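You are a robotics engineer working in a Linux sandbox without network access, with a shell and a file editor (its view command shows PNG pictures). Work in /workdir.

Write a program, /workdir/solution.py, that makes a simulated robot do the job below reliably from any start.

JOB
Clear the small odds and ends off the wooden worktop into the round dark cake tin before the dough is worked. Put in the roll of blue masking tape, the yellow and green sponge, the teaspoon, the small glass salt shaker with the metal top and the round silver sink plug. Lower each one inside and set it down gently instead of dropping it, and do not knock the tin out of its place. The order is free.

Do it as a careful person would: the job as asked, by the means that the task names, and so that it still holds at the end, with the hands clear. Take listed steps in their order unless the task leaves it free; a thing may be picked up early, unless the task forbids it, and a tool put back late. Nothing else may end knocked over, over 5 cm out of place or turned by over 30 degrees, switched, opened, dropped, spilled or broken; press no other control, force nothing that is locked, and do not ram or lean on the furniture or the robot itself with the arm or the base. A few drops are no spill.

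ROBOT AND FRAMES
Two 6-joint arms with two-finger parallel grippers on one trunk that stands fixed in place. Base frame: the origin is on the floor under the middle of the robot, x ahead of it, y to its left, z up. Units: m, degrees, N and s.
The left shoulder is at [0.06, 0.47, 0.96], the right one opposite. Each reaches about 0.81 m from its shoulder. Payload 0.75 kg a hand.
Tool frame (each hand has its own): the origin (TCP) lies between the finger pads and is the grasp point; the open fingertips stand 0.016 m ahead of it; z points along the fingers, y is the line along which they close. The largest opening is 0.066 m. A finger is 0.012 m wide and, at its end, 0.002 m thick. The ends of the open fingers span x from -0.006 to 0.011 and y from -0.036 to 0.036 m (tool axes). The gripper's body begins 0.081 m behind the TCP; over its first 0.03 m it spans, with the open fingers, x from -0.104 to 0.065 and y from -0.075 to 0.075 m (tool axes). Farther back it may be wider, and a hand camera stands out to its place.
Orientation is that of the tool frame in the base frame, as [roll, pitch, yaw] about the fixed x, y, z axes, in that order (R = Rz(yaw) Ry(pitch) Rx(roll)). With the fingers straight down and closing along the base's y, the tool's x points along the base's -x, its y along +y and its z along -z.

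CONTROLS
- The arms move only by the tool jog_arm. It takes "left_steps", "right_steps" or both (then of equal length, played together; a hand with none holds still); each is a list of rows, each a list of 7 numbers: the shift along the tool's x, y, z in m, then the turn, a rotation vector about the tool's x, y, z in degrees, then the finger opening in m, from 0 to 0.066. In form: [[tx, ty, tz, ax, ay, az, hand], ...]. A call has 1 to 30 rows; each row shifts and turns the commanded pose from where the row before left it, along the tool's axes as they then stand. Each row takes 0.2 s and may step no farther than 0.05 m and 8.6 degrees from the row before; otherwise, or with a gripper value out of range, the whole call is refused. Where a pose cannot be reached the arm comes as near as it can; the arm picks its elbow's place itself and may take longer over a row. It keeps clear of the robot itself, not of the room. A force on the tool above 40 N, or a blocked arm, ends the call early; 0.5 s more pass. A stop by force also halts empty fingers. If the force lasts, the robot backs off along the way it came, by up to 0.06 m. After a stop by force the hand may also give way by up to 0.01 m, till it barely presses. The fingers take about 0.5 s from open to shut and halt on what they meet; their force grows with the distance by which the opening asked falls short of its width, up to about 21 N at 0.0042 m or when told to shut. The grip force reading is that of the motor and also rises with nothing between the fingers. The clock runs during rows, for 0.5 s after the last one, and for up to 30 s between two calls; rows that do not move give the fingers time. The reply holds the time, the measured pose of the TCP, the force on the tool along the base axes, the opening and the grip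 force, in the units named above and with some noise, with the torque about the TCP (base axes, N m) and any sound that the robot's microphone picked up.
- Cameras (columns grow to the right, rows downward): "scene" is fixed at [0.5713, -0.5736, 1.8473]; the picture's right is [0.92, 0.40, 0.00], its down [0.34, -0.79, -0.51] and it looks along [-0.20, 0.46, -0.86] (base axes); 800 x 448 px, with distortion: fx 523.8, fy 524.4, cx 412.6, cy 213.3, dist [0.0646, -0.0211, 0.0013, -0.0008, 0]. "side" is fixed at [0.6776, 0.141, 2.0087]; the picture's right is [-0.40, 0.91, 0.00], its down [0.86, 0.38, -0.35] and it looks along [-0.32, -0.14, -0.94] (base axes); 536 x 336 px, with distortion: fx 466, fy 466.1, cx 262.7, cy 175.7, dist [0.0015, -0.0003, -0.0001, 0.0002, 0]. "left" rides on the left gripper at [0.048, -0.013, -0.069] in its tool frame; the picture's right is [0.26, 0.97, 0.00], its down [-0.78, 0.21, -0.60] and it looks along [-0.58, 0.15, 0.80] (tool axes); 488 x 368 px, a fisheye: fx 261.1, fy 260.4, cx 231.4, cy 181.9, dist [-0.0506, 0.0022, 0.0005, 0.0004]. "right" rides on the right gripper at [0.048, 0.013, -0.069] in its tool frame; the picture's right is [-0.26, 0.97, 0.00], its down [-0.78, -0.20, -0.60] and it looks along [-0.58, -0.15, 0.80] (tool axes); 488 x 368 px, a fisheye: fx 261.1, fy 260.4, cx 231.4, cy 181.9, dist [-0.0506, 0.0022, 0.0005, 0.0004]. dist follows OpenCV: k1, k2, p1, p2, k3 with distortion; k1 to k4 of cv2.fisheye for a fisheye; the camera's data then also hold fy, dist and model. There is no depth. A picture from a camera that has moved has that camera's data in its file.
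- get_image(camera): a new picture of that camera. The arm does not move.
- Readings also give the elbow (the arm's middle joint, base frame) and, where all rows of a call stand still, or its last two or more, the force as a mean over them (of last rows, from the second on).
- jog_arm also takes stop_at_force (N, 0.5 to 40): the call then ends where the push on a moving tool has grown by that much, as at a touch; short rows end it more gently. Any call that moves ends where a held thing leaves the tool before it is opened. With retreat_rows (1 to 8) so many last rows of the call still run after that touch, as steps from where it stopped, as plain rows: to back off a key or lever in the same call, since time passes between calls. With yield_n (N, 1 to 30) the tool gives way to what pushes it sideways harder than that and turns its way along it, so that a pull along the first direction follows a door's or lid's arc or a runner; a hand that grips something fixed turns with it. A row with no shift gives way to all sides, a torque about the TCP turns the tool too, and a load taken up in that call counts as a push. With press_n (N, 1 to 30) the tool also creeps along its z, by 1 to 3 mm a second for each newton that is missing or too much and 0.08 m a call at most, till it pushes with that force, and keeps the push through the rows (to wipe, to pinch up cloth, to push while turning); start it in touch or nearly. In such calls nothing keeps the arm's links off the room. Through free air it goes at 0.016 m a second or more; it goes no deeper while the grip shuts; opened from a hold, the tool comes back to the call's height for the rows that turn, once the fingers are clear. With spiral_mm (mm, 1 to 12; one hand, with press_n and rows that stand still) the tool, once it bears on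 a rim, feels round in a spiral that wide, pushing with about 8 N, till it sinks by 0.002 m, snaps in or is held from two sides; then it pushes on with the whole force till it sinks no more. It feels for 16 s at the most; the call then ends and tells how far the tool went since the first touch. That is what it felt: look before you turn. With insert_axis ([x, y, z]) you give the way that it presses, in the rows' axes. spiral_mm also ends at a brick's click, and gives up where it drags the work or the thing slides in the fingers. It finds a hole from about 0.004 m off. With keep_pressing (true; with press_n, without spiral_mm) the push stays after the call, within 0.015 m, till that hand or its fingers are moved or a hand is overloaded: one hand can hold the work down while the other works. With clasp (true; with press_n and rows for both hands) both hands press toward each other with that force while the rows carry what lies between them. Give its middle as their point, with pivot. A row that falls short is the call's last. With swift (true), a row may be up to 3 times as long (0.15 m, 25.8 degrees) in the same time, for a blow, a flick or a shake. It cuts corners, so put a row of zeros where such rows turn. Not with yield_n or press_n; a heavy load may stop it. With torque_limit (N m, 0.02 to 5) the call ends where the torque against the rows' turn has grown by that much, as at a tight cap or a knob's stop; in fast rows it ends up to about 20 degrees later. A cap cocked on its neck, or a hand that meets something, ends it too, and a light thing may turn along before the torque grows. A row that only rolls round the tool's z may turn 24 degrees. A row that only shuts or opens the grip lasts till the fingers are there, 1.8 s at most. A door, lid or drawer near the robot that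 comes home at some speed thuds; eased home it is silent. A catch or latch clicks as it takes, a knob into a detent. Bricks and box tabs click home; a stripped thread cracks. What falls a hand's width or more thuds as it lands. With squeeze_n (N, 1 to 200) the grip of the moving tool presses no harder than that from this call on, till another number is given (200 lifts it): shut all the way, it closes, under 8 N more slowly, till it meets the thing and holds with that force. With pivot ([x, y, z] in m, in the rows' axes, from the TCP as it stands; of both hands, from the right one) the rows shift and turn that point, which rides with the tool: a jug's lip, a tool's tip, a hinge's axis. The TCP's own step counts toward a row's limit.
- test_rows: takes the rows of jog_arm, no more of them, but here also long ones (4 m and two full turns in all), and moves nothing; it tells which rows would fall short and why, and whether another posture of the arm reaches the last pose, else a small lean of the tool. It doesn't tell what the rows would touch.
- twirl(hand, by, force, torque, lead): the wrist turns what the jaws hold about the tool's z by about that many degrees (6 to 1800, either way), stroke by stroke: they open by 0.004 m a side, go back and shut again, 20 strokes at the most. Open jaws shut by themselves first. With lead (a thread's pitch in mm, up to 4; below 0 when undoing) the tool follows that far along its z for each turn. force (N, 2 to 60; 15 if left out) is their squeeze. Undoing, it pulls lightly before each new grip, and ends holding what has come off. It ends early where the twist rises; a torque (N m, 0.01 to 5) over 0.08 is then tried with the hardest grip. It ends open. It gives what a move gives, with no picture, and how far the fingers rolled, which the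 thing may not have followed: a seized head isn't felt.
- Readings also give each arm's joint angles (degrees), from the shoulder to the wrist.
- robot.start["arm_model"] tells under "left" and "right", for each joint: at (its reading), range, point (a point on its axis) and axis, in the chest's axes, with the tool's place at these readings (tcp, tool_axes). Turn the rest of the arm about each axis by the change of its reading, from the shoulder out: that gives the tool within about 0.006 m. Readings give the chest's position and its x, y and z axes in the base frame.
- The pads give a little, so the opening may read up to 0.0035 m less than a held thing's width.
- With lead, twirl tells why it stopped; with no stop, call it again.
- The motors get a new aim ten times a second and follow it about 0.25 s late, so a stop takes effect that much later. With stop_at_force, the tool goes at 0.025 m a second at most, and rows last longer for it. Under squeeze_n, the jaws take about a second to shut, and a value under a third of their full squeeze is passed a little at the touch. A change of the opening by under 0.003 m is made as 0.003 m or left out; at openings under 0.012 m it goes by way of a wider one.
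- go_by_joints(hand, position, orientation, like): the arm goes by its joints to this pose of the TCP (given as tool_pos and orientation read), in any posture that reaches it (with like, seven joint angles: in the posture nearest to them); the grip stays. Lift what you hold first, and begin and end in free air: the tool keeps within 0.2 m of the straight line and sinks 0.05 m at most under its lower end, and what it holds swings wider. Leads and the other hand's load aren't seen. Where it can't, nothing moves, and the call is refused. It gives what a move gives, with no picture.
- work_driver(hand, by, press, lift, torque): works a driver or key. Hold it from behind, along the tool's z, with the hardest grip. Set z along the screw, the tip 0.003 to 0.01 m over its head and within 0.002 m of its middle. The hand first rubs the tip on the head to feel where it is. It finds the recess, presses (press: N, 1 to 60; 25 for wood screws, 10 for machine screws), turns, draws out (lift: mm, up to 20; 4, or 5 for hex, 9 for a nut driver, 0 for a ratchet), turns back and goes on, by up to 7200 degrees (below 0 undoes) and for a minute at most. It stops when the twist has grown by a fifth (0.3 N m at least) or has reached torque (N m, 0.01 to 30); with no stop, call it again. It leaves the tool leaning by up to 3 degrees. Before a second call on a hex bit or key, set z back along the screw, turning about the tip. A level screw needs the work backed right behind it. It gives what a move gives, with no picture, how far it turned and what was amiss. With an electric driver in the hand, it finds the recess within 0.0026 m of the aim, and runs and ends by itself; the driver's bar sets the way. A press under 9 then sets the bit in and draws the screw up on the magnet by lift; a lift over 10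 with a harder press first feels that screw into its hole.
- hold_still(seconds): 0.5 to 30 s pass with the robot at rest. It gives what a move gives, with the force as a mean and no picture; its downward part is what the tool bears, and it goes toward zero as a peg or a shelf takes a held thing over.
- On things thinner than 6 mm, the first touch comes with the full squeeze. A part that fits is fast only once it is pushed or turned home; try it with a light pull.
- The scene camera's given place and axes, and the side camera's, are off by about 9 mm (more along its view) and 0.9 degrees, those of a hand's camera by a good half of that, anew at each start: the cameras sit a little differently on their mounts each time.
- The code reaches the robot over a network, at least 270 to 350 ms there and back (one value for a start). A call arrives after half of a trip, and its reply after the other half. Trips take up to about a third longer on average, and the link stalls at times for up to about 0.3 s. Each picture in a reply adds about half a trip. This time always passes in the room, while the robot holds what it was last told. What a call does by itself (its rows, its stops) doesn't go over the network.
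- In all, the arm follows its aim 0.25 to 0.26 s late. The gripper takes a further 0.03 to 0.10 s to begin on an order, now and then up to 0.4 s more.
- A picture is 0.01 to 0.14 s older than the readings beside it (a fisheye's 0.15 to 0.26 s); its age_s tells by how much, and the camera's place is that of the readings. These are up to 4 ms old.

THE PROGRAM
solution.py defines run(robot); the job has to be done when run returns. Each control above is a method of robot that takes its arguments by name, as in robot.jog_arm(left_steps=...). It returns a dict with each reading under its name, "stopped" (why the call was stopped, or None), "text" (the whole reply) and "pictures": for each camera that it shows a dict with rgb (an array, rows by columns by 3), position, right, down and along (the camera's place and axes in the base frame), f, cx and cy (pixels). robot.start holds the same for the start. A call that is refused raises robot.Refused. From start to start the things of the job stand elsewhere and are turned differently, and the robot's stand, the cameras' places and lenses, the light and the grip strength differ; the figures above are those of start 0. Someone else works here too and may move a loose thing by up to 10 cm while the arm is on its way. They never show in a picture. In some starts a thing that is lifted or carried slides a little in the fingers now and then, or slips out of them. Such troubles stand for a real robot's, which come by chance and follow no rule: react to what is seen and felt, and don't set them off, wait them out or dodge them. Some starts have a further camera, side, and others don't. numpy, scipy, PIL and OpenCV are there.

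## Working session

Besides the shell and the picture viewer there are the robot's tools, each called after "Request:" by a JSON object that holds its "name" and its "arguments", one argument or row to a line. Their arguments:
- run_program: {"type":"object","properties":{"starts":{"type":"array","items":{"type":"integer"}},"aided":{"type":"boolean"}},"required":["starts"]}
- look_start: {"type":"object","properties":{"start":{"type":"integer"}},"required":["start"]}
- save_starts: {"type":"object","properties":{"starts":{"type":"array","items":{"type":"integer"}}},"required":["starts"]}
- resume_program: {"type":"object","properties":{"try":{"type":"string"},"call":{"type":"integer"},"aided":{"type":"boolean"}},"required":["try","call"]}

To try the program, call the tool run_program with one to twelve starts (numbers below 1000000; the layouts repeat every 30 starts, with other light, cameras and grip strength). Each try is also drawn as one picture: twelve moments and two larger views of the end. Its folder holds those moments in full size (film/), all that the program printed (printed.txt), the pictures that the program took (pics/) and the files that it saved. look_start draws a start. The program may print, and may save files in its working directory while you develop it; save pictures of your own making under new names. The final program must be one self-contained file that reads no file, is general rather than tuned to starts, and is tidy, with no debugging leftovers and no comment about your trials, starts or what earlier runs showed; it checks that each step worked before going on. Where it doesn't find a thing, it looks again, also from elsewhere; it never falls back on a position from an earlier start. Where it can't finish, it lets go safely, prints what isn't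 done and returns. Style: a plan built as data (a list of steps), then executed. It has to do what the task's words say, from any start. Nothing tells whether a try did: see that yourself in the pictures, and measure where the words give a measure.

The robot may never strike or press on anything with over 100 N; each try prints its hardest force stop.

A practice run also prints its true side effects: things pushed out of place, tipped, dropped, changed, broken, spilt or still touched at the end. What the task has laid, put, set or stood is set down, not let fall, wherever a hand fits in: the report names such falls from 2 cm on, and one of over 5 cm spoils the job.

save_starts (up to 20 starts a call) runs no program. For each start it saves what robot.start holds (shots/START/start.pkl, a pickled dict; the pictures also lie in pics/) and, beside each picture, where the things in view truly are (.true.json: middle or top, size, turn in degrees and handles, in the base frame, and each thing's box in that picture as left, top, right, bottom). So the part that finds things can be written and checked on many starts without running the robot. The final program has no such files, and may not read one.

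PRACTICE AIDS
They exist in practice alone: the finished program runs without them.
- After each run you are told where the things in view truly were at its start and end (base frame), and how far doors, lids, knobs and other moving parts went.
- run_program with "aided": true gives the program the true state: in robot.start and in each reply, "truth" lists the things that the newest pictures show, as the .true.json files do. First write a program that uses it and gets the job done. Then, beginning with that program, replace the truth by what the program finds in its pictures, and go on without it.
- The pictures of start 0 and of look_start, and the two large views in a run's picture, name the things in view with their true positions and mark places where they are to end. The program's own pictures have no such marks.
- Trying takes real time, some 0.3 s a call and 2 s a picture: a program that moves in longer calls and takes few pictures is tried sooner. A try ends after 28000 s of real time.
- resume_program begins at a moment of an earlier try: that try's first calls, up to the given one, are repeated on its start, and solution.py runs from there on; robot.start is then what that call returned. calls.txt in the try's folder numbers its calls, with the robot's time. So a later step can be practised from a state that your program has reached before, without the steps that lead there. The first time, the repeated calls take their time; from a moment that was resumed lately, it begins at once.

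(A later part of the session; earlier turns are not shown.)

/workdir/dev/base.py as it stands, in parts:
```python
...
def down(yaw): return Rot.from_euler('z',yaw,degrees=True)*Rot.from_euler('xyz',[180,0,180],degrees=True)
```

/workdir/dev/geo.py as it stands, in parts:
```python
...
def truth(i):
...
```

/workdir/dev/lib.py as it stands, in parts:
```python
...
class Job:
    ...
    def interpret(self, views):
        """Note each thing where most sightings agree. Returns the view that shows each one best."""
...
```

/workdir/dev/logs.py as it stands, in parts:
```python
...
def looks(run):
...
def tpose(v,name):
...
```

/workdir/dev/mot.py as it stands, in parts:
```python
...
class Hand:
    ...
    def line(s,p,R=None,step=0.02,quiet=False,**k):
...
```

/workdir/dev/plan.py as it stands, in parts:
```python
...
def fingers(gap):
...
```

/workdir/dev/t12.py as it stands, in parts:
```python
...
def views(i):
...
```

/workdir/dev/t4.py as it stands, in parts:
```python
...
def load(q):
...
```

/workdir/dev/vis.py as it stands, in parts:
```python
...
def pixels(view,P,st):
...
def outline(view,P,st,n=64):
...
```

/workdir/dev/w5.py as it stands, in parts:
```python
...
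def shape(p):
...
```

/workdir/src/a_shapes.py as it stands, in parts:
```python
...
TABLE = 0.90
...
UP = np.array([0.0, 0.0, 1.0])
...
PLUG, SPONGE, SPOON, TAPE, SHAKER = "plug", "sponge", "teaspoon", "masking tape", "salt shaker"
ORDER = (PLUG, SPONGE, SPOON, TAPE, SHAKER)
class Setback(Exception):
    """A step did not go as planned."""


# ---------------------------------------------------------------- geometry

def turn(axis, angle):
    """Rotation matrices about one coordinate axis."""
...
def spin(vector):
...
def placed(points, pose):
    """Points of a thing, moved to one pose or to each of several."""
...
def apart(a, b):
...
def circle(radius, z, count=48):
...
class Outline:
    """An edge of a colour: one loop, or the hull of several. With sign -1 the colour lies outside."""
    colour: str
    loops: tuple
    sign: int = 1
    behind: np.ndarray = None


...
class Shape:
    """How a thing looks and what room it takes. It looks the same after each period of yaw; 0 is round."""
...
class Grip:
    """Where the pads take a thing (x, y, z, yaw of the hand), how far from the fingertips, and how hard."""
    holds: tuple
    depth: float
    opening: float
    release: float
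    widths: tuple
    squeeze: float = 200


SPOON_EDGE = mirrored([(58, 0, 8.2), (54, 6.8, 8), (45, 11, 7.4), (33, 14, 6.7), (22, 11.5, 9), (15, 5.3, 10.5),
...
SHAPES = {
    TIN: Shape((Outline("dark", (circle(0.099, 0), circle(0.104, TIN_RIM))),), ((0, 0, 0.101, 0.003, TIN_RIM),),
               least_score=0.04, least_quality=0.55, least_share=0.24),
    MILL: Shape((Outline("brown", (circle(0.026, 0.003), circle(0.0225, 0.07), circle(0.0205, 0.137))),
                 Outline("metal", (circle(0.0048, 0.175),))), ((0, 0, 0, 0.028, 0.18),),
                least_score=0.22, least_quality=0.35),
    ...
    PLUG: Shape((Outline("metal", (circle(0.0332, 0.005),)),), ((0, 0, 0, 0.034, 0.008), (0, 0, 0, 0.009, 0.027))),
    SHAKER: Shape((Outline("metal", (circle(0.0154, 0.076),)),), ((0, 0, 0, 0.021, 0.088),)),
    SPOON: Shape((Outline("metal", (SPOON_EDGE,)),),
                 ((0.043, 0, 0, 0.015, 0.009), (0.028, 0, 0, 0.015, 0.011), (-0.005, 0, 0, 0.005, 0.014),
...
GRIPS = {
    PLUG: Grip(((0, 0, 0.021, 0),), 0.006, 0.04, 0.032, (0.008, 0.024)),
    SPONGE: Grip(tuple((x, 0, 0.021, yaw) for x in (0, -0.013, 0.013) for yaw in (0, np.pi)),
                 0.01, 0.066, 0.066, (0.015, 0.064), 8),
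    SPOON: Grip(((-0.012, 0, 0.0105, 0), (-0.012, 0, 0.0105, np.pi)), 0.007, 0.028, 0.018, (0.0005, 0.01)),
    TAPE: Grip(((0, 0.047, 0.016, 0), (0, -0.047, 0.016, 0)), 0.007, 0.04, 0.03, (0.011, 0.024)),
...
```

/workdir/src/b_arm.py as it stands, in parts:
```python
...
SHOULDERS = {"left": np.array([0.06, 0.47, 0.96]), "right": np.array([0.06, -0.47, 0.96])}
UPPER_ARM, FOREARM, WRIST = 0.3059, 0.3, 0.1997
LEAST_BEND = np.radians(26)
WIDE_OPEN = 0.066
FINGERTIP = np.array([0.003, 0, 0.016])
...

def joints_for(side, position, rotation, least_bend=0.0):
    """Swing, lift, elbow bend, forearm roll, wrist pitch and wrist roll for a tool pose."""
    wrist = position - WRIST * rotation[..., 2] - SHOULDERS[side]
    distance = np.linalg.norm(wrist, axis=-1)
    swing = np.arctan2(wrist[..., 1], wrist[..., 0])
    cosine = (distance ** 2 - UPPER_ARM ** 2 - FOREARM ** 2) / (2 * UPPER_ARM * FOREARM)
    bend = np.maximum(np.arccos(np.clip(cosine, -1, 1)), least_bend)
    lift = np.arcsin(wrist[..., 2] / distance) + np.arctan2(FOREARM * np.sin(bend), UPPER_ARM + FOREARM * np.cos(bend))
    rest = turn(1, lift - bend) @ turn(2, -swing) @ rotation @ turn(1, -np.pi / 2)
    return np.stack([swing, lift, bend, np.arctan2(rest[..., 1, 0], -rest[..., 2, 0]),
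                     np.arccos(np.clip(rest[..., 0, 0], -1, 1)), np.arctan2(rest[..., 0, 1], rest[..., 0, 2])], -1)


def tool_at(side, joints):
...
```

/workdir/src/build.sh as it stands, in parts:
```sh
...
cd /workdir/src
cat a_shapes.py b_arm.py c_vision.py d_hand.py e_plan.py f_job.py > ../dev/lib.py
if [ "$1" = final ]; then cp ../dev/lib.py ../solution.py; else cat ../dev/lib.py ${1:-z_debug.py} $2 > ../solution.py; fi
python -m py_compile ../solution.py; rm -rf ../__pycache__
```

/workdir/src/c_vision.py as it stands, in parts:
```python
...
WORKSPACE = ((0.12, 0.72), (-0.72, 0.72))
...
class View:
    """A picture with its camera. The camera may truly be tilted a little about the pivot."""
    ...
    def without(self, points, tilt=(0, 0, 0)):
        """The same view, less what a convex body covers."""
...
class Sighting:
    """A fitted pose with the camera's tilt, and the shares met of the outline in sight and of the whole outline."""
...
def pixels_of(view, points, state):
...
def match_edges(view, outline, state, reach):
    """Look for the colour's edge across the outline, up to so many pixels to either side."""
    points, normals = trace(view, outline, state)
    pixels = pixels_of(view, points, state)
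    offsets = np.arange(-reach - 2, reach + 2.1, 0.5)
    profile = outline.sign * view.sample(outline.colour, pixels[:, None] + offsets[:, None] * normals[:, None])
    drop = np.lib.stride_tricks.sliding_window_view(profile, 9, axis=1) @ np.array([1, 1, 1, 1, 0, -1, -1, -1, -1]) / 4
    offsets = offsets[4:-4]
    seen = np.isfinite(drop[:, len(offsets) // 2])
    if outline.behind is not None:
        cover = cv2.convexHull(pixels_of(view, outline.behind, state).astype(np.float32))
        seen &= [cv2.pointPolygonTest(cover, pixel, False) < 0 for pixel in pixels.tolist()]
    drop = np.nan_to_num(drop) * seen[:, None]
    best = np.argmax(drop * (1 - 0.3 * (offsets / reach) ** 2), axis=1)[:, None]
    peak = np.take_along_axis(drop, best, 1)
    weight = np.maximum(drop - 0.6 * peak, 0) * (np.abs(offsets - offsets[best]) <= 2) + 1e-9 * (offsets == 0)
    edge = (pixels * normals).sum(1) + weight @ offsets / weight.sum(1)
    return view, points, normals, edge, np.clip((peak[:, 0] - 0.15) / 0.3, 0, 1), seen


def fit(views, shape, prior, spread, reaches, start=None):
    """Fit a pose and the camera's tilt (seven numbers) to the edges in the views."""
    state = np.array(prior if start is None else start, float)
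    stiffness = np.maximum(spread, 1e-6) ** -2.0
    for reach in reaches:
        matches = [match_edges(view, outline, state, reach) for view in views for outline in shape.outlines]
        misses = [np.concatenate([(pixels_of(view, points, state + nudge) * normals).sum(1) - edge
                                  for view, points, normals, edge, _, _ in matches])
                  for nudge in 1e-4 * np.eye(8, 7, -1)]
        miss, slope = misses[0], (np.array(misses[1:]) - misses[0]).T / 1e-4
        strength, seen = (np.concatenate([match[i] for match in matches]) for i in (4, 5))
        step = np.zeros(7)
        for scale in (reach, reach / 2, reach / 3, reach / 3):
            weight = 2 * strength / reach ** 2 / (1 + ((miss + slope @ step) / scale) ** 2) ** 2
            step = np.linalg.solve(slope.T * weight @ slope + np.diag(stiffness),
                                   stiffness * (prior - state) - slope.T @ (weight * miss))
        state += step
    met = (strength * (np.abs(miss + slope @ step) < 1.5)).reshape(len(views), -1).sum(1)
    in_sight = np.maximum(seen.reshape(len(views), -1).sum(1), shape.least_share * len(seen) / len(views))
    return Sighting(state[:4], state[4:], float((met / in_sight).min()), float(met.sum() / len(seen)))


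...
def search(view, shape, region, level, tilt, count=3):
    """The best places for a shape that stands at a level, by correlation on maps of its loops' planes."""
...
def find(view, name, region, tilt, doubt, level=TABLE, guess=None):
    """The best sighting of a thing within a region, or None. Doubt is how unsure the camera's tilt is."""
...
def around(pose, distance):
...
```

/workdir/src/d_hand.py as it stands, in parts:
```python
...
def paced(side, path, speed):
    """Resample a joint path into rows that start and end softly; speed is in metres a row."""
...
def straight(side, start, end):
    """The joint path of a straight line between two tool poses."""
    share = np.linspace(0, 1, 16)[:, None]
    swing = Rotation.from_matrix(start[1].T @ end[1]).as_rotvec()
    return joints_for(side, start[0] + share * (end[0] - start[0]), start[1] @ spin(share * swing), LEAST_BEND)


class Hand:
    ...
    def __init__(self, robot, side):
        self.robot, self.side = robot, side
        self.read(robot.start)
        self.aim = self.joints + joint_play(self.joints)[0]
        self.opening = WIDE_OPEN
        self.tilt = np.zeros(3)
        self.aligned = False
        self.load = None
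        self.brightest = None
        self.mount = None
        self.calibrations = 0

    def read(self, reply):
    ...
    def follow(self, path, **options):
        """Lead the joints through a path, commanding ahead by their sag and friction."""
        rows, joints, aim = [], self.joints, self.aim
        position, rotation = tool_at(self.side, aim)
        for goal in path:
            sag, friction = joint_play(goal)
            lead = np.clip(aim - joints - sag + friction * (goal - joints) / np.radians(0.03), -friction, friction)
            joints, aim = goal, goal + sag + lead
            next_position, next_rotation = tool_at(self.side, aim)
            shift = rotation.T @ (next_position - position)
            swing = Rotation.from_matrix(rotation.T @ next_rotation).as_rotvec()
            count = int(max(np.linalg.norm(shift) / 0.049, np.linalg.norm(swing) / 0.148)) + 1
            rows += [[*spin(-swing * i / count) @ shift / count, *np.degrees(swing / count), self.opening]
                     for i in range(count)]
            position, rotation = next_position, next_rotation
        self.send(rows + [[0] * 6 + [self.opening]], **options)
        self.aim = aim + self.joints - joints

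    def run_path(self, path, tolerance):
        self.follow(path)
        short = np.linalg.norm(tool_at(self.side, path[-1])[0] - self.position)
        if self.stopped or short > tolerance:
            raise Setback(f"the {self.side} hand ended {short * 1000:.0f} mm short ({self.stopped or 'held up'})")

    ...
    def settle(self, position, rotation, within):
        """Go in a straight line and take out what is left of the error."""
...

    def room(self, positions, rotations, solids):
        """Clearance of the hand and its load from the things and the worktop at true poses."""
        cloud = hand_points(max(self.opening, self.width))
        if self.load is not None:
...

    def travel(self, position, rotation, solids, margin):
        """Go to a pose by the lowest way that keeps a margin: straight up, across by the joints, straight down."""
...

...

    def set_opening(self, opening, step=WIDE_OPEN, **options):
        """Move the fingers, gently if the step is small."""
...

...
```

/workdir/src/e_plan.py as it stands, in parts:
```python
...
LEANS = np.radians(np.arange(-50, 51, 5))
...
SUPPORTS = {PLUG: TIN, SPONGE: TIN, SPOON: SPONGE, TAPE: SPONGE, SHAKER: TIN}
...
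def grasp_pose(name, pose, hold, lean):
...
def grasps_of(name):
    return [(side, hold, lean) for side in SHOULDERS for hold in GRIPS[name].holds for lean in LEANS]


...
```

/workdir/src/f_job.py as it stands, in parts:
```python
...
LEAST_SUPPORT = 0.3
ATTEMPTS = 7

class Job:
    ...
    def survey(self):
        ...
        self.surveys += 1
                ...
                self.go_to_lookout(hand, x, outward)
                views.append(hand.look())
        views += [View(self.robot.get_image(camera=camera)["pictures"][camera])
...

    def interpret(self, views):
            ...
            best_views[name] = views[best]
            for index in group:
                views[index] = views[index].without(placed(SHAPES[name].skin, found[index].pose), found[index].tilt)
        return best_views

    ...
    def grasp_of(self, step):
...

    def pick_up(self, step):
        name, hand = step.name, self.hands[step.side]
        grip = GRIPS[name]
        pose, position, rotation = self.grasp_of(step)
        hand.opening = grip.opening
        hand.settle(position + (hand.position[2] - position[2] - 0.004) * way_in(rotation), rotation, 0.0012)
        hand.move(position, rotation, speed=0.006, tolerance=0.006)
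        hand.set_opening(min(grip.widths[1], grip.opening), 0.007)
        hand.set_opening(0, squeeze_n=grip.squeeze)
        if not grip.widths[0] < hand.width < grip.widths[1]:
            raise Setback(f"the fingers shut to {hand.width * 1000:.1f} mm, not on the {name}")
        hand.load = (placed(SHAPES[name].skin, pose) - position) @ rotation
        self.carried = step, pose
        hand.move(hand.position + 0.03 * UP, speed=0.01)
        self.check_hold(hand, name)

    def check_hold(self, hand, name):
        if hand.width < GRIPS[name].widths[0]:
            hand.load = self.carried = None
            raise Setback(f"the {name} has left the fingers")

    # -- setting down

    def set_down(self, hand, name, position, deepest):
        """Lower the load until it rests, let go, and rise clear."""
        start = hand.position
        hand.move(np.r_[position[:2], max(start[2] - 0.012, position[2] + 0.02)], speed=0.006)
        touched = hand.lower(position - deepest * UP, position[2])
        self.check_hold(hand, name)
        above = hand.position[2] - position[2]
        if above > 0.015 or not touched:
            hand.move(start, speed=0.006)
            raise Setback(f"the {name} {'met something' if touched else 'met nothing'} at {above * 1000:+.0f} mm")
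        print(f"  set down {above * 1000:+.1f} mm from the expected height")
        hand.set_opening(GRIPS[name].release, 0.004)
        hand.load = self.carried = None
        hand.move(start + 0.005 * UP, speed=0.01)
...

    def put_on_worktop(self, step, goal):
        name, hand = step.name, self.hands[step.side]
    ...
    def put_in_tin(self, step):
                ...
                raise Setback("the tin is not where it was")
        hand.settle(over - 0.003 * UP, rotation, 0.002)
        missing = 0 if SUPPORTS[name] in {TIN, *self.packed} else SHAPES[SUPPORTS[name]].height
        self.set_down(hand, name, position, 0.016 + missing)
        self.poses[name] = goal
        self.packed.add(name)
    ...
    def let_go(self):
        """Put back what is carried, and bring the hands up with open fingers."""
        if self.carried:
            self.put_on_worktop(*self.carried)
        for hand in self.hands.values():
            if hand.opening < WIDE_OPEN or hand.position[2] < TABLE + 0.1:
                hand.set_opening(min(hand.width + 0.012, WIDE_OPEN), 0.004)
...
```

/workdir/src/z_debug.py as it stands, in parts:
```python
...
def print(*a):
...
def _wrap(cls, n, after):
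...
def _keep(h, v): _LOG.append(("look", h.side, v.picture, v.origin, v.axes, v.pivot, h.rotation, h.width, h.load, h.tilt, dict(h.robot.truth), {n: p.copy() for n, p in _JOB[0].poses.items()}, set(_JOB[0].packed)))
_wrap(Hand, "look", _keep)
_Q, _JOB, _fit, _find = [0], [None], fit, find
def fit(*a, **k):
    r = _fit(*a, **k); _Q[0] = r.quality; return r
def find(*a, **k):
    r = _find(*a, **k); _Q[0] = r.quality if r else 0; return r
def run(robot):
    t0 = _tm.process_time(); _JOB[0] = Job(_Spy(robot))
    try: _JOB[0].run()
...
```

View /workdir/v/w5.png

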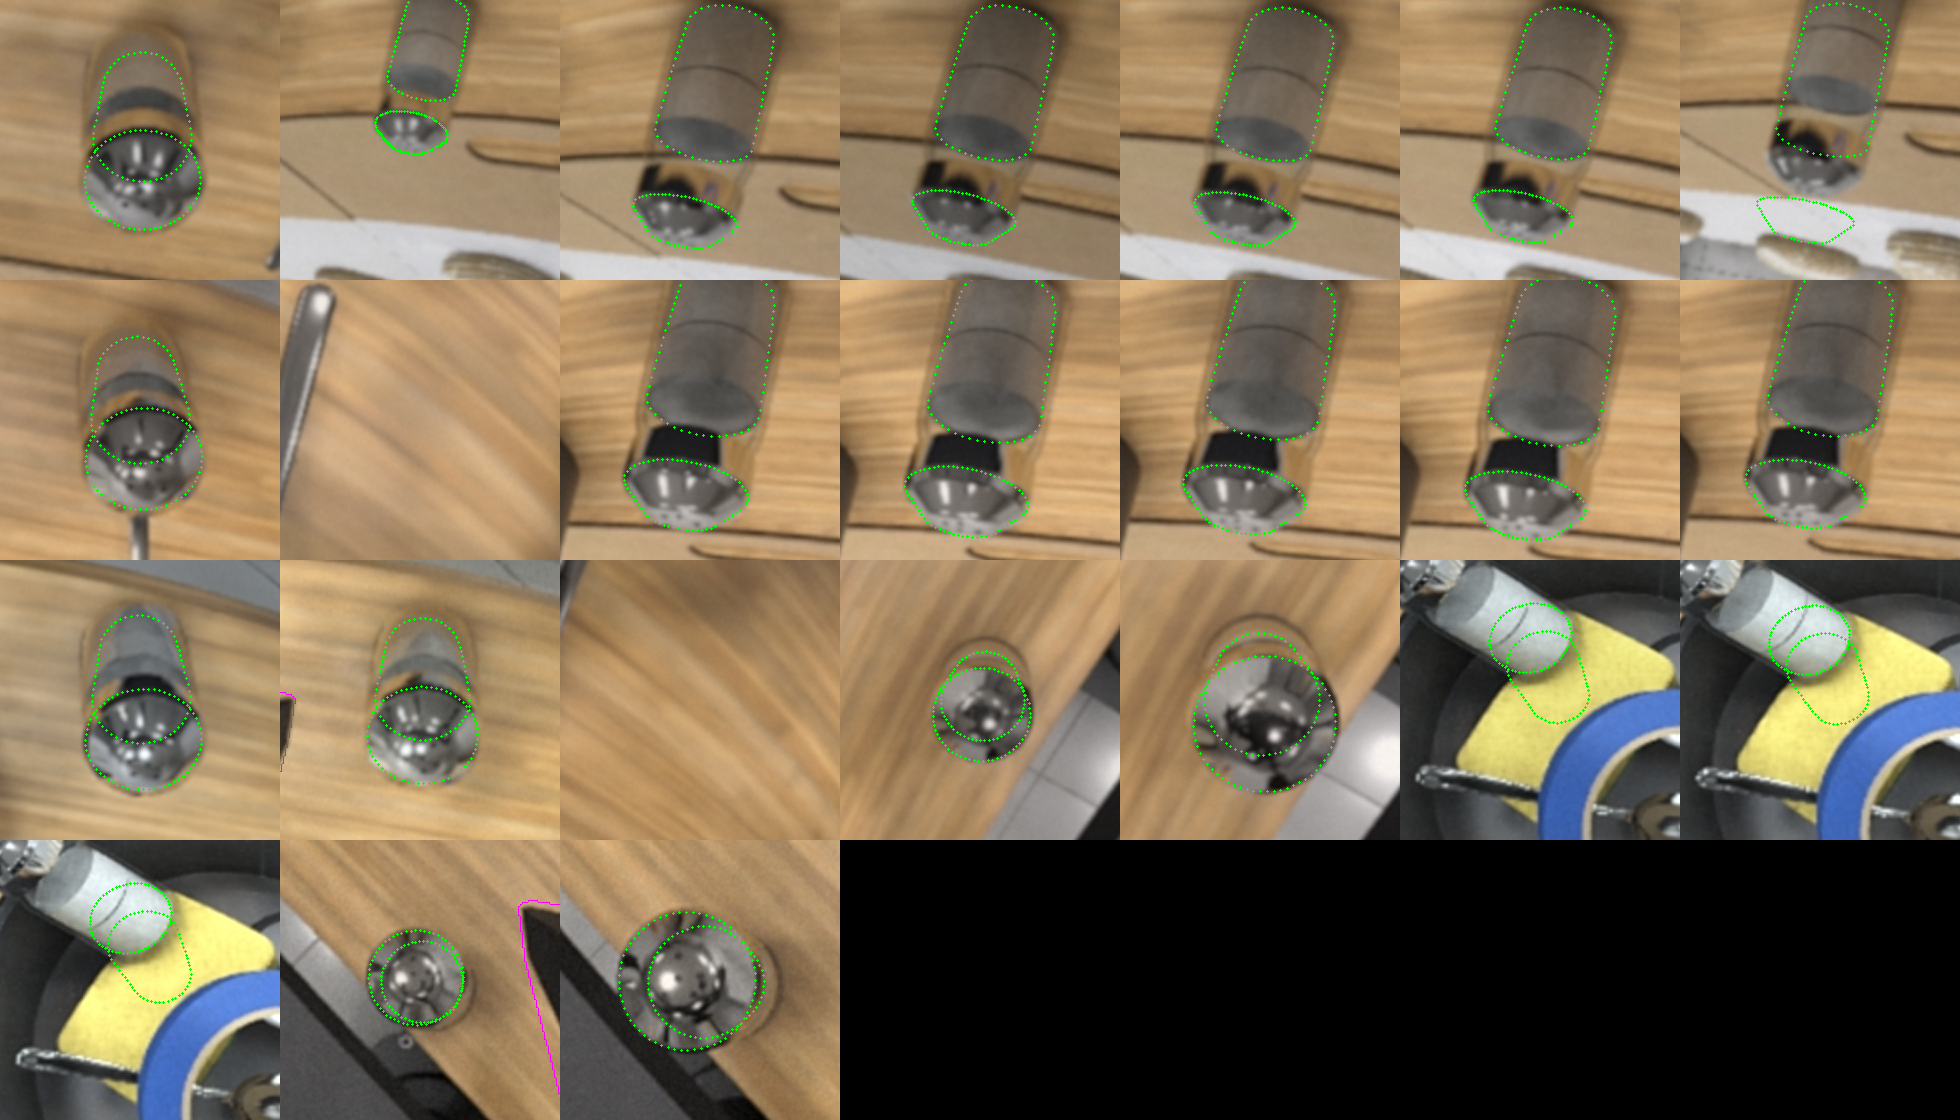

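```bash
cd /workdir/dev; cat > w6.py <<'E'
from logs import *
import pickle
V=pickle.load(open('shk.pkl','rb'));V=[v for i,v in enumerate(V) if i not in (8,16,19,20,21)]
old=SHAPES[SHAKER]
cap=(circle(.0159,.076),circle(.0095,.083));neck=np.vstack([circle(.0175,.064),circle(.0175,.076)])
def mk(*o,**k): return Shape(o,((0,0,0,.021,.088),),**k)
C={'old':old,'cap':mk(Outline('metal',cap)),
 'disc':mk(Outline('metal',cap),Outline('metal',(circle(.0157,.0485),),behind=neck),least_quality=.35,least_score=.08),
 'col':mk(Outline('metal',cap),Outline('metal',(circle(.0157,.001),circle(.0157,.0485)),behind=neck),least_quality=.35,least_score=.08)}
for v in V:
    out=[]
    for n,s in C.items():
        SHAPES[SHAKER]=s;t=tpose(v,SHAKER)
        sc=search(v,s,around(t,.13),TABLE,v.tilt)
        f=find(v,SHAKER,around(t,.13),v.tilt,.02)
        out.append(f'{n} '+' '.join(f'{a:.2f}' for a,_ in sc[:2])+(' none'.ljust(26) if f is None else f' {str(((f.pose-t)[:3]*1e3).round().astype(int)):14} q{f.quality:.2f} s{f.share:.2f}'))
    print(' | '.join(out))
E
python w6.py; grep -n 'left the tool' -B12 -A3 ../runs/010_start3/full.txt | cut -c1-220 | head -60
```

```text
old 0.75 0.35 [-1  6 -2]     q0.84 s0.84 | cap 0.66 0.50 [ 1  7 -5]     q0.83 s0.83 | disc 0.53 0.29 [ 1  7 -4]     q0.62 s0.45 | col 0.44 0.22 [ 1  7 -5]     q0.55 s0.43
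old 0.65 0.42 [-13  29   0]  q0.73 s0.73 | cap 0.51 0.51 [-11  28  -1]  q0.54 s0.54 | disc 0.52 0.36 [-1 25 -5]     q0.66 s0.55 | col 0.41 0.27 [-3 27 -5]     q0.56 s0.45
old 0.55 0.33 none                      | cap 0.44 0.40 none                      | disc 0.47 0.28 [ 7 21 -5]     q0.58 s0.55 | col 0.38 0.21 [ 4 22 -4]     q0.49 s0.47
old 0.56 0.35 none                      | cap 0.45 0.42 [-11  27  -1]  q0.48 s0.48 | disc 0.47 0.30 [ 3 23 -5]     q0.52 s0.48 | col 0.37 0.22 [ 2 23 -5]     q0.52 s0.50
old 0.54 0.35 none                      | cap 0.42 0.42 none                      | disc 0.44 0.30 [ 4 24 -5]     q0.51 s0.49 | col 0.36 0.22 [ 2 24 -5]     q0.51 s0.49
old 0.52 0.34 none                      | cap 0.42 0.40 none                      | disc 0.43 0.29 [ 2 24 -5]     q0.43 s0.41 | col 0.35 0.22 [ 1 24 -5]     q0.43 s0.41
old 0.51 0.33 none                      | cap 0.39 0.35 none                      | disc 0.40 0.27 [ 1 24 -4]     q0.46 s0.46 | col 0.32 0.20 [ 2 23 -5]     q0.45 s0.45
old 0.72 0.31 [-3 -5 -1]     q0.65 s0.65 | cap 0.63 0.43 [-1 -5 -4]     q0.67 s0.67 | disc 0.55 0.30 [-2 -5 -3]     q0.56 s0.39 | col 0.47 0.22 [-1 -5 -4]     q0.47 s0.36
old 0.62 0.40 none                      | cap 0.61 0.52 [-9 -1  1]     q0.70 s0.70 | disc 0.61 0.38 [-9 -1  1]     q0.59 s0.50 | col 0.51 0.29 [-9 -1  1]     q0.64 s0.52
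old 0.62 0.40 none                      | cap 0.60 0.51 [-10  -1   1]  q0.70 s0.70 | disc 0.61 0.38 [-9 -1  1]     q0.59 s0.50 | col 0.51 0.28 [-10  -1   1]  q0.61 s0.50
old 0.61 0.39 none                      | cap 0.59 0.50 [-10  -1   0]  q0.70 s0.70 | disc 0.60 0.36 [-9 -2  0]     q0.59 s0.50 | col 0.51 0.27 [-10  -1   0]  q0.61 s0.50
old 0.61 0.40 none                      | cap 0.59 0.51 [-10  -1   1]  q0.69 s0.69 | disc 0.60 0.37 [-9 -1  0]     q0.58 s0.50 | col 0.51 0.28 [-10  -1   1]  q0.60 s0.50
old 0.63 0.40 none                      | cap 0.59 0.50 [-9 -1  0]     q0.69 s0.69 | disc 0.60 0.37 [-9 -2  0]     q0.58 s0.49 | col 0.50 0.28 [-10  -1   0]  q0.63 s0.52
old 0.72 0.36 [-7 -7  1]     q0.59 s0.59 | cap 0.67 0.50 [-6 -7 -1]     q0.56 s0.56 | disc 0.59 0.33 [-7 -8  0]     q0.47 s0.34 | col 0.58 0.22 [-6 -7 -2]     q0.49 s0.37
old 0.71 0.10 [ 3  3 -2]     q0.65 s0.65 | cap 0.65 0.14 [ 5  4 -4]     q0.67 s0.67 | disc 0.57 0.09 [ 4  4 -4]     q0.51 s0.36 | col 0.50 0.05 [ 5  4 -4]     q0.48 s0.36
old 0.68 0.01 [-4 -4  2]     q0.89 s0.89 | cap 0.58 0.01 [-4 -3 -2]     q0.88 s0.88 | disc 0.58 0.01 [-4 -3 -2]     q0.73 s0.44 | col 0.52 0.01 [-4 -3 -2]     q0.70 s0.44
old 0.60 0.02 [-3 -3  3]     q0.69 s0.69 | cap 0.53 0.03 [-4 -2  0]     q0.67 s0.67 | disc 0.52 0.02 [-4 -2  0]     q0.56 s0.33 | col 0.46 0.02 [-4 -2  0]     q0.55 s0.35
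old 0.59 0.43 [ 2 -5  2]     q0.73 s0.73 | cap 0.52 0.36 [ 2 -5 -1]     q0.73 s0.73 | disc 0.54 0.29 [ 2 -5 -1]     q0.60 s0.36 | col 0.52 0.20 [ 2 -5 -1]     q0.60 s0.36
old 0.44 0.40 [ 2 -4  1]     q0.48 s0.48 | cap 0.46 0.38 [ 2 -4  1]     q0.54 s0.54 | disc 0.44 0.25 [ 2 -4  1]     q0.45 s0.27 | col 0.33 0.19 [ 2 -4  1]     q0.45 s0.27
115-      [309s r 7r  [0.3186, -0.3559, 1.0132] w66.0 g0.1 F[0.4, -1.0, 5.4]  ]
116-   sight True plug [ 1 -1] z-1.8 [ 1.7 -0.4 -0.5] q1.00
117-   nb t mill [-1  7] z0.0
118-      [312s r 7r  [0.314, -0.3558, 0.9528] w66.0 g0.1 F[0.8, -0.6, 7.1]  ]
119-   refine True plug [ 1 -1] z-1.6 [ 1.8 -0.6 -0.5] q1.00
120-   nb t mill [-1  7] z0.0
121-      [314s r 2r  [0.3151, -0.3594, 0.9481] w40.0 g0.0 F[-0.3, 1.0, 6.6]  ]
122-      [315s r 2r  [0.3146, -0.3576, 0.9479] w40.0 g0.1 F[0.9, 0.8, -7.1]  ]
123-      [317s r 6r  [0.3153, -0.3578, 0.9293] w40.0 g0.0 F[-0.5, -0.1, 6.4]  ]
124-      [319s r 4r  [0.3146, -0.358, 0.9281] w23.9 g0.0 F[-4.4, -1.2, 2.6]  ]
125-      [321s r 2r {'squeeze_n': 200} [0.3152, -0.3583, 0.9281] w18.9 g25.0 F[3.3, 2.0, 10.1]  ]
126-      [322s r 5r  [0.3152, -0.3583, 0.9574] w18.9 g24.2 F[2.6, 1.9, -9.0]  ]
127:      [326s r 22r  [0.4276, -0.2033, 1.0357] w0.0 g19.9 F[0.7, -0.8, -0.5] stopped in row 12 (right hand): the held thing left the tool; the commanded pose is now the measured one ]
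128:plug: the right hand ended 136 mm short (stopped in row 12 (right hand): the held thing left the tool; the commanded pose is now the measured one)
129-      [330s r 14r  [0.3142, -0.3606, 0.9685] w0.0 g20.3 F[11.1, 4.7, 2.7]  ]
130-Traceback (most recent call last):
131-  File "solution.py", line 1063, in run
--
136-                                                                                                                                                                                            ~~~~~^^^^^^
137-  File "solution.py", line 1043, in execute
138-    self.put_in_tin(step)
139-    ~~~~~~~~~~~~~~~^^^^^^
140-  File "solution.py", line 1013, in put_in_tin
141-    hand.travel(over, rotation, self.solids(name), 0.02)
142-    ~~~~~~~~~~~^^^^^^^^^^^^^^^^^^^^^^^^^^^^^^^^^^^^^^^^^
143-  File "solution.py", line 553, in travel
144-    return self.run_path(np.vstack([paced(self.side, leg, speed) for leg in legs]), 0.03)
145-           ~~~~~~~~~~~~~^^^^^^^^^^^^^^^^^^^^^^^^^^^^^^^^^^^^^^^^^^^^^^^^^^^^^^^^^^^^^^^^^
146-  File "solution.py", line 519, in run_path
147-    raise Setback(f"the {self.side} hand ended {short * 1000:.0f} mm short ({self.stopped or 'held up'})")
148:<run_path>.Setback: the right hand ended 136 mm short (stopped in row 12 (right hand): the held thing left the tool; the commanded pose is now the measured one)
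149-
150-During handling of the above exception, another exception occurred:
151-
```

```bash
cd /workdir/src; python - <<'E'
def sub(f,*pairs):
    s=open(f).read()
    for a,b in pairs:
        assert s.count(a)==1,(f,a,s.count(a))
        s=s.replace(a,b)
    open(f,'w').write(s)

sub('a_shapes.py',
('''    """A step did not go as planned."""
''','''    """A step did not go as planned."""


class Slip(Setback):
    """The carried thing has left the fingers."""
'''),
('''    """An edge of a colour: one loop, or the hull of several. With sign -1 the colour lies outside."""
''','''    """An edge of a colour: one loop, or the hull of several. With sign -1 the colour lies outside.

    The hull of the points in behind may cover a part of it.
    """
'''),
('''    """Where the pads take a thing (x, y, z, yaw of the hand), how far from the fingertips, and how hard."""
''','''    """Where the pads take a thing (x, y, z, yaw of the hand), how far from the fingertips, and how hard.

    A thing that sags hangs lower by that share of the distance from the pads.
    """
'''),
('''    squeeze: float = 200
''','''    squeeze: float = 200
    sag: float = 0.0
'''),
('''    SHAKER: Shape((Outline("metal", (circle(0.0154, 0.076),)),), ((0, 0, 0, 0.021, 0.088),)),
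''','''    SHAKER: Shape((Outline("metal", (circle(0.0157, 0.076), circle(0.0095, 0.083))),
                   Outline("metal", (circle(0.0156, 0.0485),),
                           behind=np.vstack([circle(0.0175, 0.064), circle(0.0175, 0.076)]))),
                  ((0, 0, 0, 0.021, 0.088),), least_score=0.1, least_quality=0.36),
'''),
('''    SPONGE: Grip(tuple((x, 0, 0.021, yaw) for x in (0, -0.013, 0.013) for yaw in (0, np.pi)),
                 0.01, 0.066, 0.066, (0.015, 0.064), 8),
''','''    # The sponge is as wide as the open hand, so it is taken across a corner.
    SPONGE: Grip(tuple((0.033, side * 0.019, 0.02, side * np.pi / 4 + yaw) for side in (-1, 1) for yaw in (0, np.pi)),
                 0.01, 0.066, 0.062, (0.012, 0.052), squeeze=6, sag=0.3),
'''))

sub('b_arm.py',
('''LEAST_BEND = np.radians(26)
''','''LEAST_BEND, MOST_PITCH = np.radians([26, 122])
'''),
('''def joints_for(side, position, rotation, least_bend=0.0):
    """Swing, lift, elbow bend, forearm roll, wrist pitch and wrist roll for a tool pose."""
''','''def joints_for(side, position, rotation, limited=False):
    """Swing, lift, elbow bend, forearm roll, wrist pitch and wrist roll for a tool pose.

    If limited, the elbow and the wrist stay off their ends, and the pose is met as nearly as that allows.
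    """
'''),
('''    bend = np.maximum(np.arccos(np.clip(cosine, -1, 1)), least_bend)
''','''    bend = np.maximum(np.arccos(np.clip(cosine, -1, 1)), LEAST_BEND if limited else 0)
'''),
('''    return np.stack([swing, lift, bend, np.arctan2(rest[..., 1, 0], -rest[..., 2, 0]),
                     np.arccos(np.clip(rest[..., 0, 0], -1, 1)), np.arctan2(rest[..., 0, 1], rest[..., 0, 2])], -1)
''','''    pitch = np.minimum(np.arccos(np.clip(rest[..., 0, 0], -1, 1)), MOST_PITCH if limited else np.pi)
    return np.stack([swing, lift, bend, np.arctan2(rest[..., 1, 0], -rest[..., 2, 0]),
                     pitch, np.arctan2(rest[..., 0, 1], rest[..., 0, 2])], -1)
'''))

sub('c_vision.py',
('''    if outline.behind is not None:
        cover = cv2.convexHull(pixels_of(view, outline.behind, state).astype(np.float32))
        seen &= [cv2.pointPolygonTest(cover, pixel, False) < 0 for pixel in pixels.tolist()]
    drop = np.nan_to_num(drop) * seen[:, None]
''','''    drop = np.nan_to_num(drop)
'''),
('''    return view, points, normals, edge, np.clip((peak[:, 0] - 0.15) / 0.3, 0, 1), seen
''','''    shown = np.ones(len(points), bool)
    if outline.behind is not None:
        cover = cv2.convexHull(pixels_of(view, outline.behind, state).astype(np.float32))
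        shown &= [cv2.pointPolygonTest(cover, pixel, False) < 0 for pixel in pixels.tolist()]
    return view, points, normals, edge, np.clip((peak[:, 0] - 0.15) / 0.3, 0, 1) * shown, seen & shown, shown
'''),
('''                                  for view, points, normals, edge, _, _ in matches])''',
 '''                                  for view, points, normals, edge, *_ in matches])'''),
('''        strength, seen = (np.concatenate([match[i] for match in matches]) for i in (4, 5))
''','''        strength, seen, shown = (np.concatenate([match[i] for match in matches]) for i in (4, 5, 6))
'''),
('''    met = (strength * (np.abs(miss + slope @ step) < 1.5)).reshape(len(views), -1).sum(1)
    in_sight = np.maximum(seen.reshape(len(views), -1).sum(1), shape.least_share * len(seen) / len(views))
    return Sighting(state[:4], state[4:], float((met / in_sight).min()), float(met.sum() / len(seen)))
''','''    met, seen, shown = (counts.reshape(len(views), -1).sum(1)
                        for counts in (strength * (np.abs(miss + slope @ step) < 1.5), seen, shown))
    quality = (met / np.maximum(seen, shape.least_share * shown)).min()
    return Sighting(state[:4], state[4:], float(quality), float(met.sum() / shown.sum()))
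'''))

s=open('d_hand.py').read()
a=s.index('    def run_path(');b=s.index('    def room(')
s=s[:a]+'''    def go(self, route, tolerance):
        """Follow the joint path that route() gives from where the hand stands. A load that only slid is carried on."""
        for _ in range(3):
            path = route()
            self.follow(path)
            if "left the tool" not in (self.stopped or ""):
                break
            self.set_opening(self.opening)
            self.check_load()
        self.check_load()
        short = np.linalg.norm(tool_at(self.side, path[-1])[0] - self.position)
        if self.stopped or short > tolerance:
            raise Setback(f"the {self.side} hand ended {short * 1000:.0f} mm short ({self.stopped or 'held up'})")

    def check_load(self):
        if self.load is not None and self.width < self.least_width:
            self.load = None
            raise Slip("it has left the fingers")

    def move(self, position, rotation=None, speed=0.015, tolerance=0.02):
        """Go in a straight line."""
        end = position, self.rotation if rotation is None else spin(-self.tilt) @ rotation
        self.go(lambda: paced(self.side, straight(self.side, (self.position, self.rotation), end), speed), tolerance)

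'''+s[b:]
a=s.index('    def travel(');b=s.index('    def set_opening(')
s=s[:a]+'''    def route(self, position, rotation, solids, margin):
        """The lowest way to a pose that keeps a margin: straight up, across by the joints, straight down."""
        start, end = (self.position, self.rotation), (position, spin(-self.tilt) @ rotation)
        for height in np.arange(min(start[0][2], position[2]), 1.25, 0.01):
            tops = [(np.r_[at[:2], max(at[2], height)], turned) for at, turned in (start, end)]
            across = np.linspace(*(joints_for(self.side, *top, limited=True) for top in tops), 40)
            positions, rotations = tool_at(self.side, across)
            if self.room(positions, spin(self.tilt) @ rotations, solids).min() >= margin:
                legs = (straight(self.side, start, tops[0]), across, straight(self.side, tops[1], end))
                return np.vstack([paced(self.side, leg, 0.035 if self.load is None else 0.025) for leg in legs])
        raise Setback(f"no clear way for the {self.side} hand")

    def travel(self, position, rotation, solids, margin):
        self.go(lambda: self.route(position, rotation, solids, margin), 0.03)

    def lower(self, position, rotation, deepest):
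        """Sink to a pose, and on by up to deepest, until the hand stays behind its command. True if it did.

        The joints' friction swamps the force reading, so a touch is told by the height alone.
        """
        stalls = 0
        while (above := self.position[2] - position[2]) > 0.0015 - deepest:
            drop = np.clip(above - 0.008, 0.004, 0.03)
            self.move(position + (above - drop) * UP, rotation, speed=0.006, tolerance=0.04)
            behind = self.position[2] - position[2] - above + drop
            stalls = stalls + 1 if behind > min(0.6 * drop, 0.008) else 0
            if stalls >= (1 if above < 0.004 else 2):
                return True
        return False

'''+s[b:]
s=s.replace('spin(share * swing), LEAST_BEND)','spin(share * swing), limited=True)')
s=s.replace('''        self.aim = aim + self.joints - joints
''','''        self.aim = self.joints if self.stopped else aim + self.joints - joints
''')
s=s.replace('''        self.load = None
        self.brightest''','''        self.load = None
        self.least_width = 0.0
        self.brightest''')
open('d_hand.py','w').write(s)

sub('e_plan.py',
('''    return [(side, hold, lean) for side in SHOULDERS for hold in GRIPS[name].holds for lean in LEANS]
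''','''    """The hands, holds and leans for a thing. One that sags does so least with the fingers pointing toward it."""
    grip = GRIPS[name]
    return [(side, hold, lean) for side in SHOULDERS for hold in grip.holds for lean in LEANS
            if not grip.sag or lean * np.sign(hold[0] * np.cos(hold[3]) + hold[1] * np.sin(hold[3])) < 0.1]
'''))

s=open('f_job.py').read()
a=s.index('    def pick_up(');b=s.index('    def put_on_worktop(')
s=s[:a]+'''    def pick_up(self, step):
        name, hand = step.name, self.hands[step.side]
        grip = GRIPS[name]
        pose, position, rotation = self.grasp_of(step)
        if grip.opening < WIDE_OPEN:
            hand.set_opening(grip.opening)
        hand.move(position, rotation, speed=0.006, tolerance=0.012)
        if np.linalg.norm(hand.position - position) > 0.003:
            hand.move(position, rotation, tolerance=0.008)
        hand.set_opening(min(grip.widths[1], grip.opening), 0.007)
        hand.set_opening(0, squeeze_n=grip.squeeze)
        if not grip.widths[0] < hand.width < grip.widths[1]:
            raise Setback(f"the fingers shut to {hand.width * 1000:.1f} mm, not on it")
        skin = placed(SHAPES[name].skin, pose) - position
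        hanging = skin - grip.sag * np.linalg.norm(skin[:, :2], axis=1, keepdims=True) * UP
        hand.load, hand.least_width = np.vstack([skin, hanging]) @ rotation, grip.widths[0]
        self.carried = step, pose
        hand.move(hand.position + 0.03 * UP, speed=0.01)

    # -- setting down

    def set_down(self, hand, name, position, rotation, soft, missing=0.0):
        """Lower the load until it rests, let go, and rise clear. Soft things give way before they are felt."""
        start = hand.position
        touched = hand.lower(position, rotation, (0.004 if soft else 0.014) + missing)
        above = hand.position[2] - position[2]
        if above > 0.015 or not (touched or soft):
            hand.move(start, speed=0.006, tolerance=0.05)
            raise Setback(f"it {'met something' if touched else 'met nothing'} at {above * 1000:+.0f} mm")
        print(f"  set down {above * 1000:+.1f} mm from the expected height {touched}")
        hand.load = self.carried = None
        hand.set_opening(GRIPS[name].release, 0.004)
        hand.move(np.r_[hand.position[:2], start[2] + 0.01], speed=0.01, tolerance=0.05)
        hand.set_opening(WIDE_OPEN)

'''+s[b:]
open('f_job.py','w').write(s)
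sub('f_job.py',
('''        self.check_hold(hand, name)
        self.set_down(hand, name, position, 0.015)
''','''        self.set_down(hand, name, position, rotation, name == SPONGE)
'''),
('''            self.check_hold(hand, name)
            views.append''','''            views.append'''),
('''        hand.settle(over - 0.003 * UP, rotation, 0.002)
''',''),
('''        self.set_down(hand, name, position, 0.016 + missing)
''','''        self.set_down(hand, name, position, rotation, SPONGE in (name, SUPPORTS[name]), missing)
'''),
('''        if self.carried:
            self.put_on_worktop(*self.carried)
        for hand in self.hands.values():
''','''        if self.carried and self.hands[self.carried[0].side].load is not None:
            try:
                self.put_on_worktop(*self.carried)
            except Setback as setback:
                print(f"{self.carried[0].name}: {setback}")
        self.carried = None
        for hand in self.hands.values():
            hand.load = None
'''),
('ATTEMPTS = 7','ATTEMPTS = 4'),
('''            for index in group:
                views[index] = views[index].without(placed(SHAPES[name].skin, found[index].pose), found[index].tilt)
''','''            for index in group:
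                views[index] = views[index].without(placed(SHAPES[name].skin, found[index].pose), found[index].tilt)
'''))
s=open('z_debug.py').read()
s=s.replace('''_wrap(Hand, "look", _keep)''','''_wrap(Hand, "look", _keep)
def _held(h, v):
    c = _JOB[0].carried
    if h.load is not None and c and c[0].name in h.robot.truth:
        t = h.robot.truth[c[0].name]; p, r = h.pose; p0, r0 = grasp_pose(c[0].name, c[1], c[0].hold, c[0].lean)
        mid = c[1][:3] + SHAPES[c[0].name].height / 2 * UP
        print("   held off", ((t["centre"] - p - r @ r0.T @ (mid - p0)) * 1e3).round(), "tilt", t.get("tilt"), "w", round(h.width * 1e3, 1))
_wrap(Hand, "look", _held)''')
open('z_debug.py','w').write(s)
E
./build.sh; cd ../dev; (python u7.py $(seq 0 14) > /tmp/a.txt & python u7.py $(seq 15 29) > /tmp/b.txt; wait); cat /tmp/a.txt /tmp/b.txt
```

```text
0 plug r-10 54/41 ->[ 0.36 -0.11] | plug l 45 34/18 | onge r-30 51/ 6 | poon l-10 18/27 ->[0.5  0.25] | poon l-30 40/23 | tape l-35 32/26 | aker l 50 38/ 9 gap [10 26 26 15 16 59 12] wall [ 7 13 16 10 19] 5.2
1 plug r 25 72/20 | onge r 10 57/13 | poon l-30 35/22 | tape l-30 49/24 | aker l 50 39/14 gap [12 26 16 18 17 58 14] wall [10 16 20 12 16] 6.8
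2 plug r-15 64/29 | onge r  0 71/19 | poon l-30 20/20 | tape l-30 49/23 | aker l-20 47/16 gap [16 16 16 19 16 45 14] wall [13 12 19 10 17] 9.7
3 plug r-15 57/20 | onge r  5 72/18 | poon l-35 31/14 | tape l-40 25/15 | aker l-35 59/11 gap [16 16 16 19 16 14 14] wall [13 12 21 10 17] 7.2
4 plug r 30 53/15 | onge r-15 27/ 8 | poon l-25 24/20 | tape l-30 39/24 | aker l 45 40/13 gap [12 26 16 18 17 61 14] wall [10 16 17 12 16] 6.3
5 plug r-20 53/10 | onge r-15 49/12 | poon l 20 25/28 | tape l-20 57/30 | aker l-35 32/11 gap [14 26 26 18 16 62 15] wall [10 15 19 10 13] 7.0
6 plug r 20 50/22 | onge r -5 44/15 | poon l-30 25/18 | tape l-30 33/25 | aker r 35 20/18 gap [14 16 16 23 21 50 12] wall [13 13 19 14 14] 6.4
7 plug r 25 57/16 | onge r-15 49/11 | poon l 15 25/21 | tape l-15 37/26 | aker l-35 61/18 gap [16 26 16 16 23 55 13] wall [13 12 19 10 16] 6.9
8 plug r-15 87/29 | onge r -5 59/20 | poon l-35 32/18 | tape l-30 44/18 | aker r 35 26/18 gap [12 26 16 17 12 56 15] wall [14 16 20 12 14] 8.6
9 plug r-20 44/12 | onge r-15 35/13 | poon l 20 23/27 | tape l-20 68/30 | aker l-35 80/11 gap [14 26 26 18 16 62 15] wall [10 15 19 10 13] 6.0
10 plug r-15 60/19 | onge r  5 25/15 | poon r 50  3/16 ->[ 0.41 -0.37] | poon r  5 81/29 | tape l-40 25/17 | aker l-10 48/28 ->[0.31 0.03] | aker r-30 27/19 gap [14 26 16 23 21 44 12] wall [13 13 19 14 14] 7.3
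11 plug r-15 35/27 | onge r  5 29/20 | poon l-30 16/16 | tape l-35 38/18 | aker l-20 65/13 gap [12 16 16 17 12 24 15] wall [14 16 20 12 14] 9.0
12 plug r-15 35/28 | onge r  0 45/19 | poon l-35 32/16 | tape l-30 41/25 | aker l 50 66/ 9 gap [16 16 16 19 16 45 14] wall [13 12 19 10 17] 6.2
13 plug r-20 43/18 | onge r  5 35/20 | poon l-30  9/22 | tape l-35 38/22 | aker l-20 73/14 gap [12 26 16 18 17 38 14] wall [10 16 19 12 16] 6.6
14 plug r-15 48/18 | onge r -5 31/10 | poon l 10 29/15 ->[0.48 0.16] | poon l-40 20/ 9 | tape l-40 25/10 | aker r 40 26/15 gap [12 12 16 18 16 38 12] wall [14 21 12 12 13] 5.6
15 plug r 20 61/23 | onge r  0 66/15 | poon l 25 30/21 | tape l-20 31/18 | aker l 50 52/14 gap [14 26 16 23 21 44 12] wall [13 13 19 14 14] 6.2
16 plug r-15 89/20 | onge r  5 67/15 | poon l 20 49/27 | tape l-20 62/31 | aker r 35 28/18 gap [14 26 16 23 21 44 12] wall [13 13 19 14 14] 7.3
17 plug r-15 63/29 | onge r -5 28/15 | poon l-20 47/23 | tape l-25 61/22 | aker l 45 34/15 gap [14 26 16 23 21 44 12] wall [13 13 19 14 14] 8.7
18 plug r-15 26/29 | onge r  0 72/15 | poon r-40 12/14 | tape l-40 25/14 | aker l-10 51/24 ->[0.32 0.03] | aker r-20 30/20 gap [14 16 16 23 21 62 12] wall [13 13 21 14 14] 9.0
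19 plug r-15 73/21 | onge r  5 64/15 | poon l-30 44/21 | tape l-30 46/27 | aker r-35 16/18 gap [14 16 16 23 21 50 12] wall [13 13 19 14 14] 6.5
20 plug r-15 32/28 | onge r  5 53/20 | poon r 25  5/25 | tape l-40 25/10 | aker r 40 26/18 gap [12 26 16 17 12 56 15] wall [14 16 20 12 14] 8.2
21 plug r 25 66/20 | onge r-10 68/13 | poon l-25 13/19 | tape l-30 49/20 | aker l 50 28/11 gap [12 16 16 18 17 57 14] wall [10 16 19 12 16] 5.4
22 plug r-15 29/29 | onge r -5 43/17 | poon l-40 20/12 | tape l 40 27/15 | aker r-20 25/16 gap [15 16 12 19 18 50 17] wall [13 17 20 14 10] 8.2
23 plug r 25 48/20 | onge r-10 82/13 | poon l-30 39/17 | tape l-30 49/18 | aker l 50 53/11 gap [12 26 16 18 17 61 14] wall [10 16 17 12 16] 5.3
24 plug r 25 65/21 | onge r -5 59/11 | poon l-35 20/17 | tape l-35 35/26 | aker l-20 74/13 gap [12 16 16 18 17 33 14] wall [19 15 18 10 14] 4.8
25 plug r 25 71/18 | onge r-10 54/12 | poon l-20 28/23 | tape l-25 57/27 | aker l 45 56/16 gap [12 26 16 18 17 61 14] wall [10 16 17 12 16] 4.7
26 plug r-15 42/29 | onge r  0 40/19 | poon l-15 23/28 ->[0.31 0.03] | poon r-10 18/33 | tape l-40 25/13 | aker r 50 13/14 gap [16 26 16 19 16 59 14] wall [13 12 19 10 17] 9.6
27 plug r-10 36/33 ->[ 0.38 -0.11] | plug l 45 23/18 | onge r-30 33/ 6 | poon l-30 38/23 | tape l-35 38/26 | aker l 50 67/ 9 gap [10 26 26 15 16 59 12] wall [ 7 13 16 10 19] 5.0
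28 plug r 35 50/ 9 | onge r-20 31/ 8 | poon l-15 55/26 | tape l-10 60/37 | aker l-30 98/16 gap [ 8 26 26 18 25 44 15] wall [14 15 20 10 13] 7.3
29 plug r 35 37/ 9 | onge r-20 52/ 6 | poon l-10 36/30 | tape l  0 32/28 | aker l-30 92/19 gap [12 26 16 17 26 31 15] wall [10 16 19 12 14] 7.8
```

```bash
cd /workdir/dev; cat > w7.py <<'E'
from logs import *
import geo
class R: pass
for run in sys.argv[1:]:
    log=pickle.load(open(f'/workdir/runs/{run}/log.pkl','rb'))
    L=looks(run);views=L[:8]+[View(e[1]) for e in log if e[0]=='fixed'][:1]
    r=R();r.start=geo.start(0);j=Job(r);t0=time.time()
    j.interpret(views)
    v=L[7]
    sh=[find(w,SHAKER,(WORKSPACE[0],around(w.origin,.25)[1]) if w.side else WORKSPACE,np.zeros(3),.01 if w.side else 0) for w in views]
    print(run,{n[-5:]:((j.poses[n]-tpose(v,n))[:2]*1e3).round().tolist() if n in j.poses else None for n in ORDER},[None if s is None else (round(s.share,2),round(apart(s.pose,tpose(v,SHAKER))*1e3)) for s in sh],round(time.time()-t0))
E
(python w7.py 010_start1 010_start2 009_start1 & python w7.py 010_start3 010_start7 009_start7; wait)
```

```text
010_start1 {'plug': [-3.0, 4.0], 'ponge': [0.0, 6.0], 'spoon': [-4.0, -20.0], ' tape': [2.0, -16.0], 'haker': [-3.0, -15.0]} [None, None, None, (0.44, 493), (0.58, 12), (0.63, 14), (0.71, 18), None, (0.47, 414)] 9
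010_start2 {'plug': [-2.0, 1.0], 'ponge': [-9.0, 15.0], 'spoon': [-14.0, -4.0], ' tape': [-11.0, -9.0], 'haker': [-25.0, 8.0]} [(0.45, 11), None, None, (0.38, 140), (0.81, 30), None, None, None, (0.72, 8)] 10
009_start1 {'plug': [-2.0, 3.0], 'ponge': [3.0, 5.0], 'spoon': [-5.0, -21.0], ' tape': [4.0, -18.0], 'haker': [-4.0, -14.0]} [(0.58, 12), (0.62, 15), None, None, None, (0.45, 494), (0.62, 472), (0.39, 465)] 8
010_start3 {'plug': [2.0, -6.0], 'ponge': [5.0, -5.0], 'spoon': [4.0, 12.0], ' tape': [-3.0, 8.0], 'haker': [5.0, 6.0]} [(0.55, 5), (0.58, 7), (0.62, 10), (0.37, 39), (0.36, 531), None, None, None, None] 9
010_start7 {'plug': [-5.0, 0.0], 'ponge': [1.0, 0.0], 'spoon': [3.0, -22.0], ' tape': [4.0, -12.0], 'haker': [-4.0, -12.0]} [(0.79, 12), (0.38, 16), (0.43, 20), None, None, None, None, (0.44, 409), None] 10
009_start7 {'plug': [-4.0, 0.0], 'ponge': [2.0, 2.0], 'spoon': [-1.0, -19.0], ' tape': [4.0, -13.0], 'haker': [-4.0, -12.0]} [(0.79, 12), (0.44, 19), None, None, None, None, (0.59, 415), (0.35, 402)] 8
```

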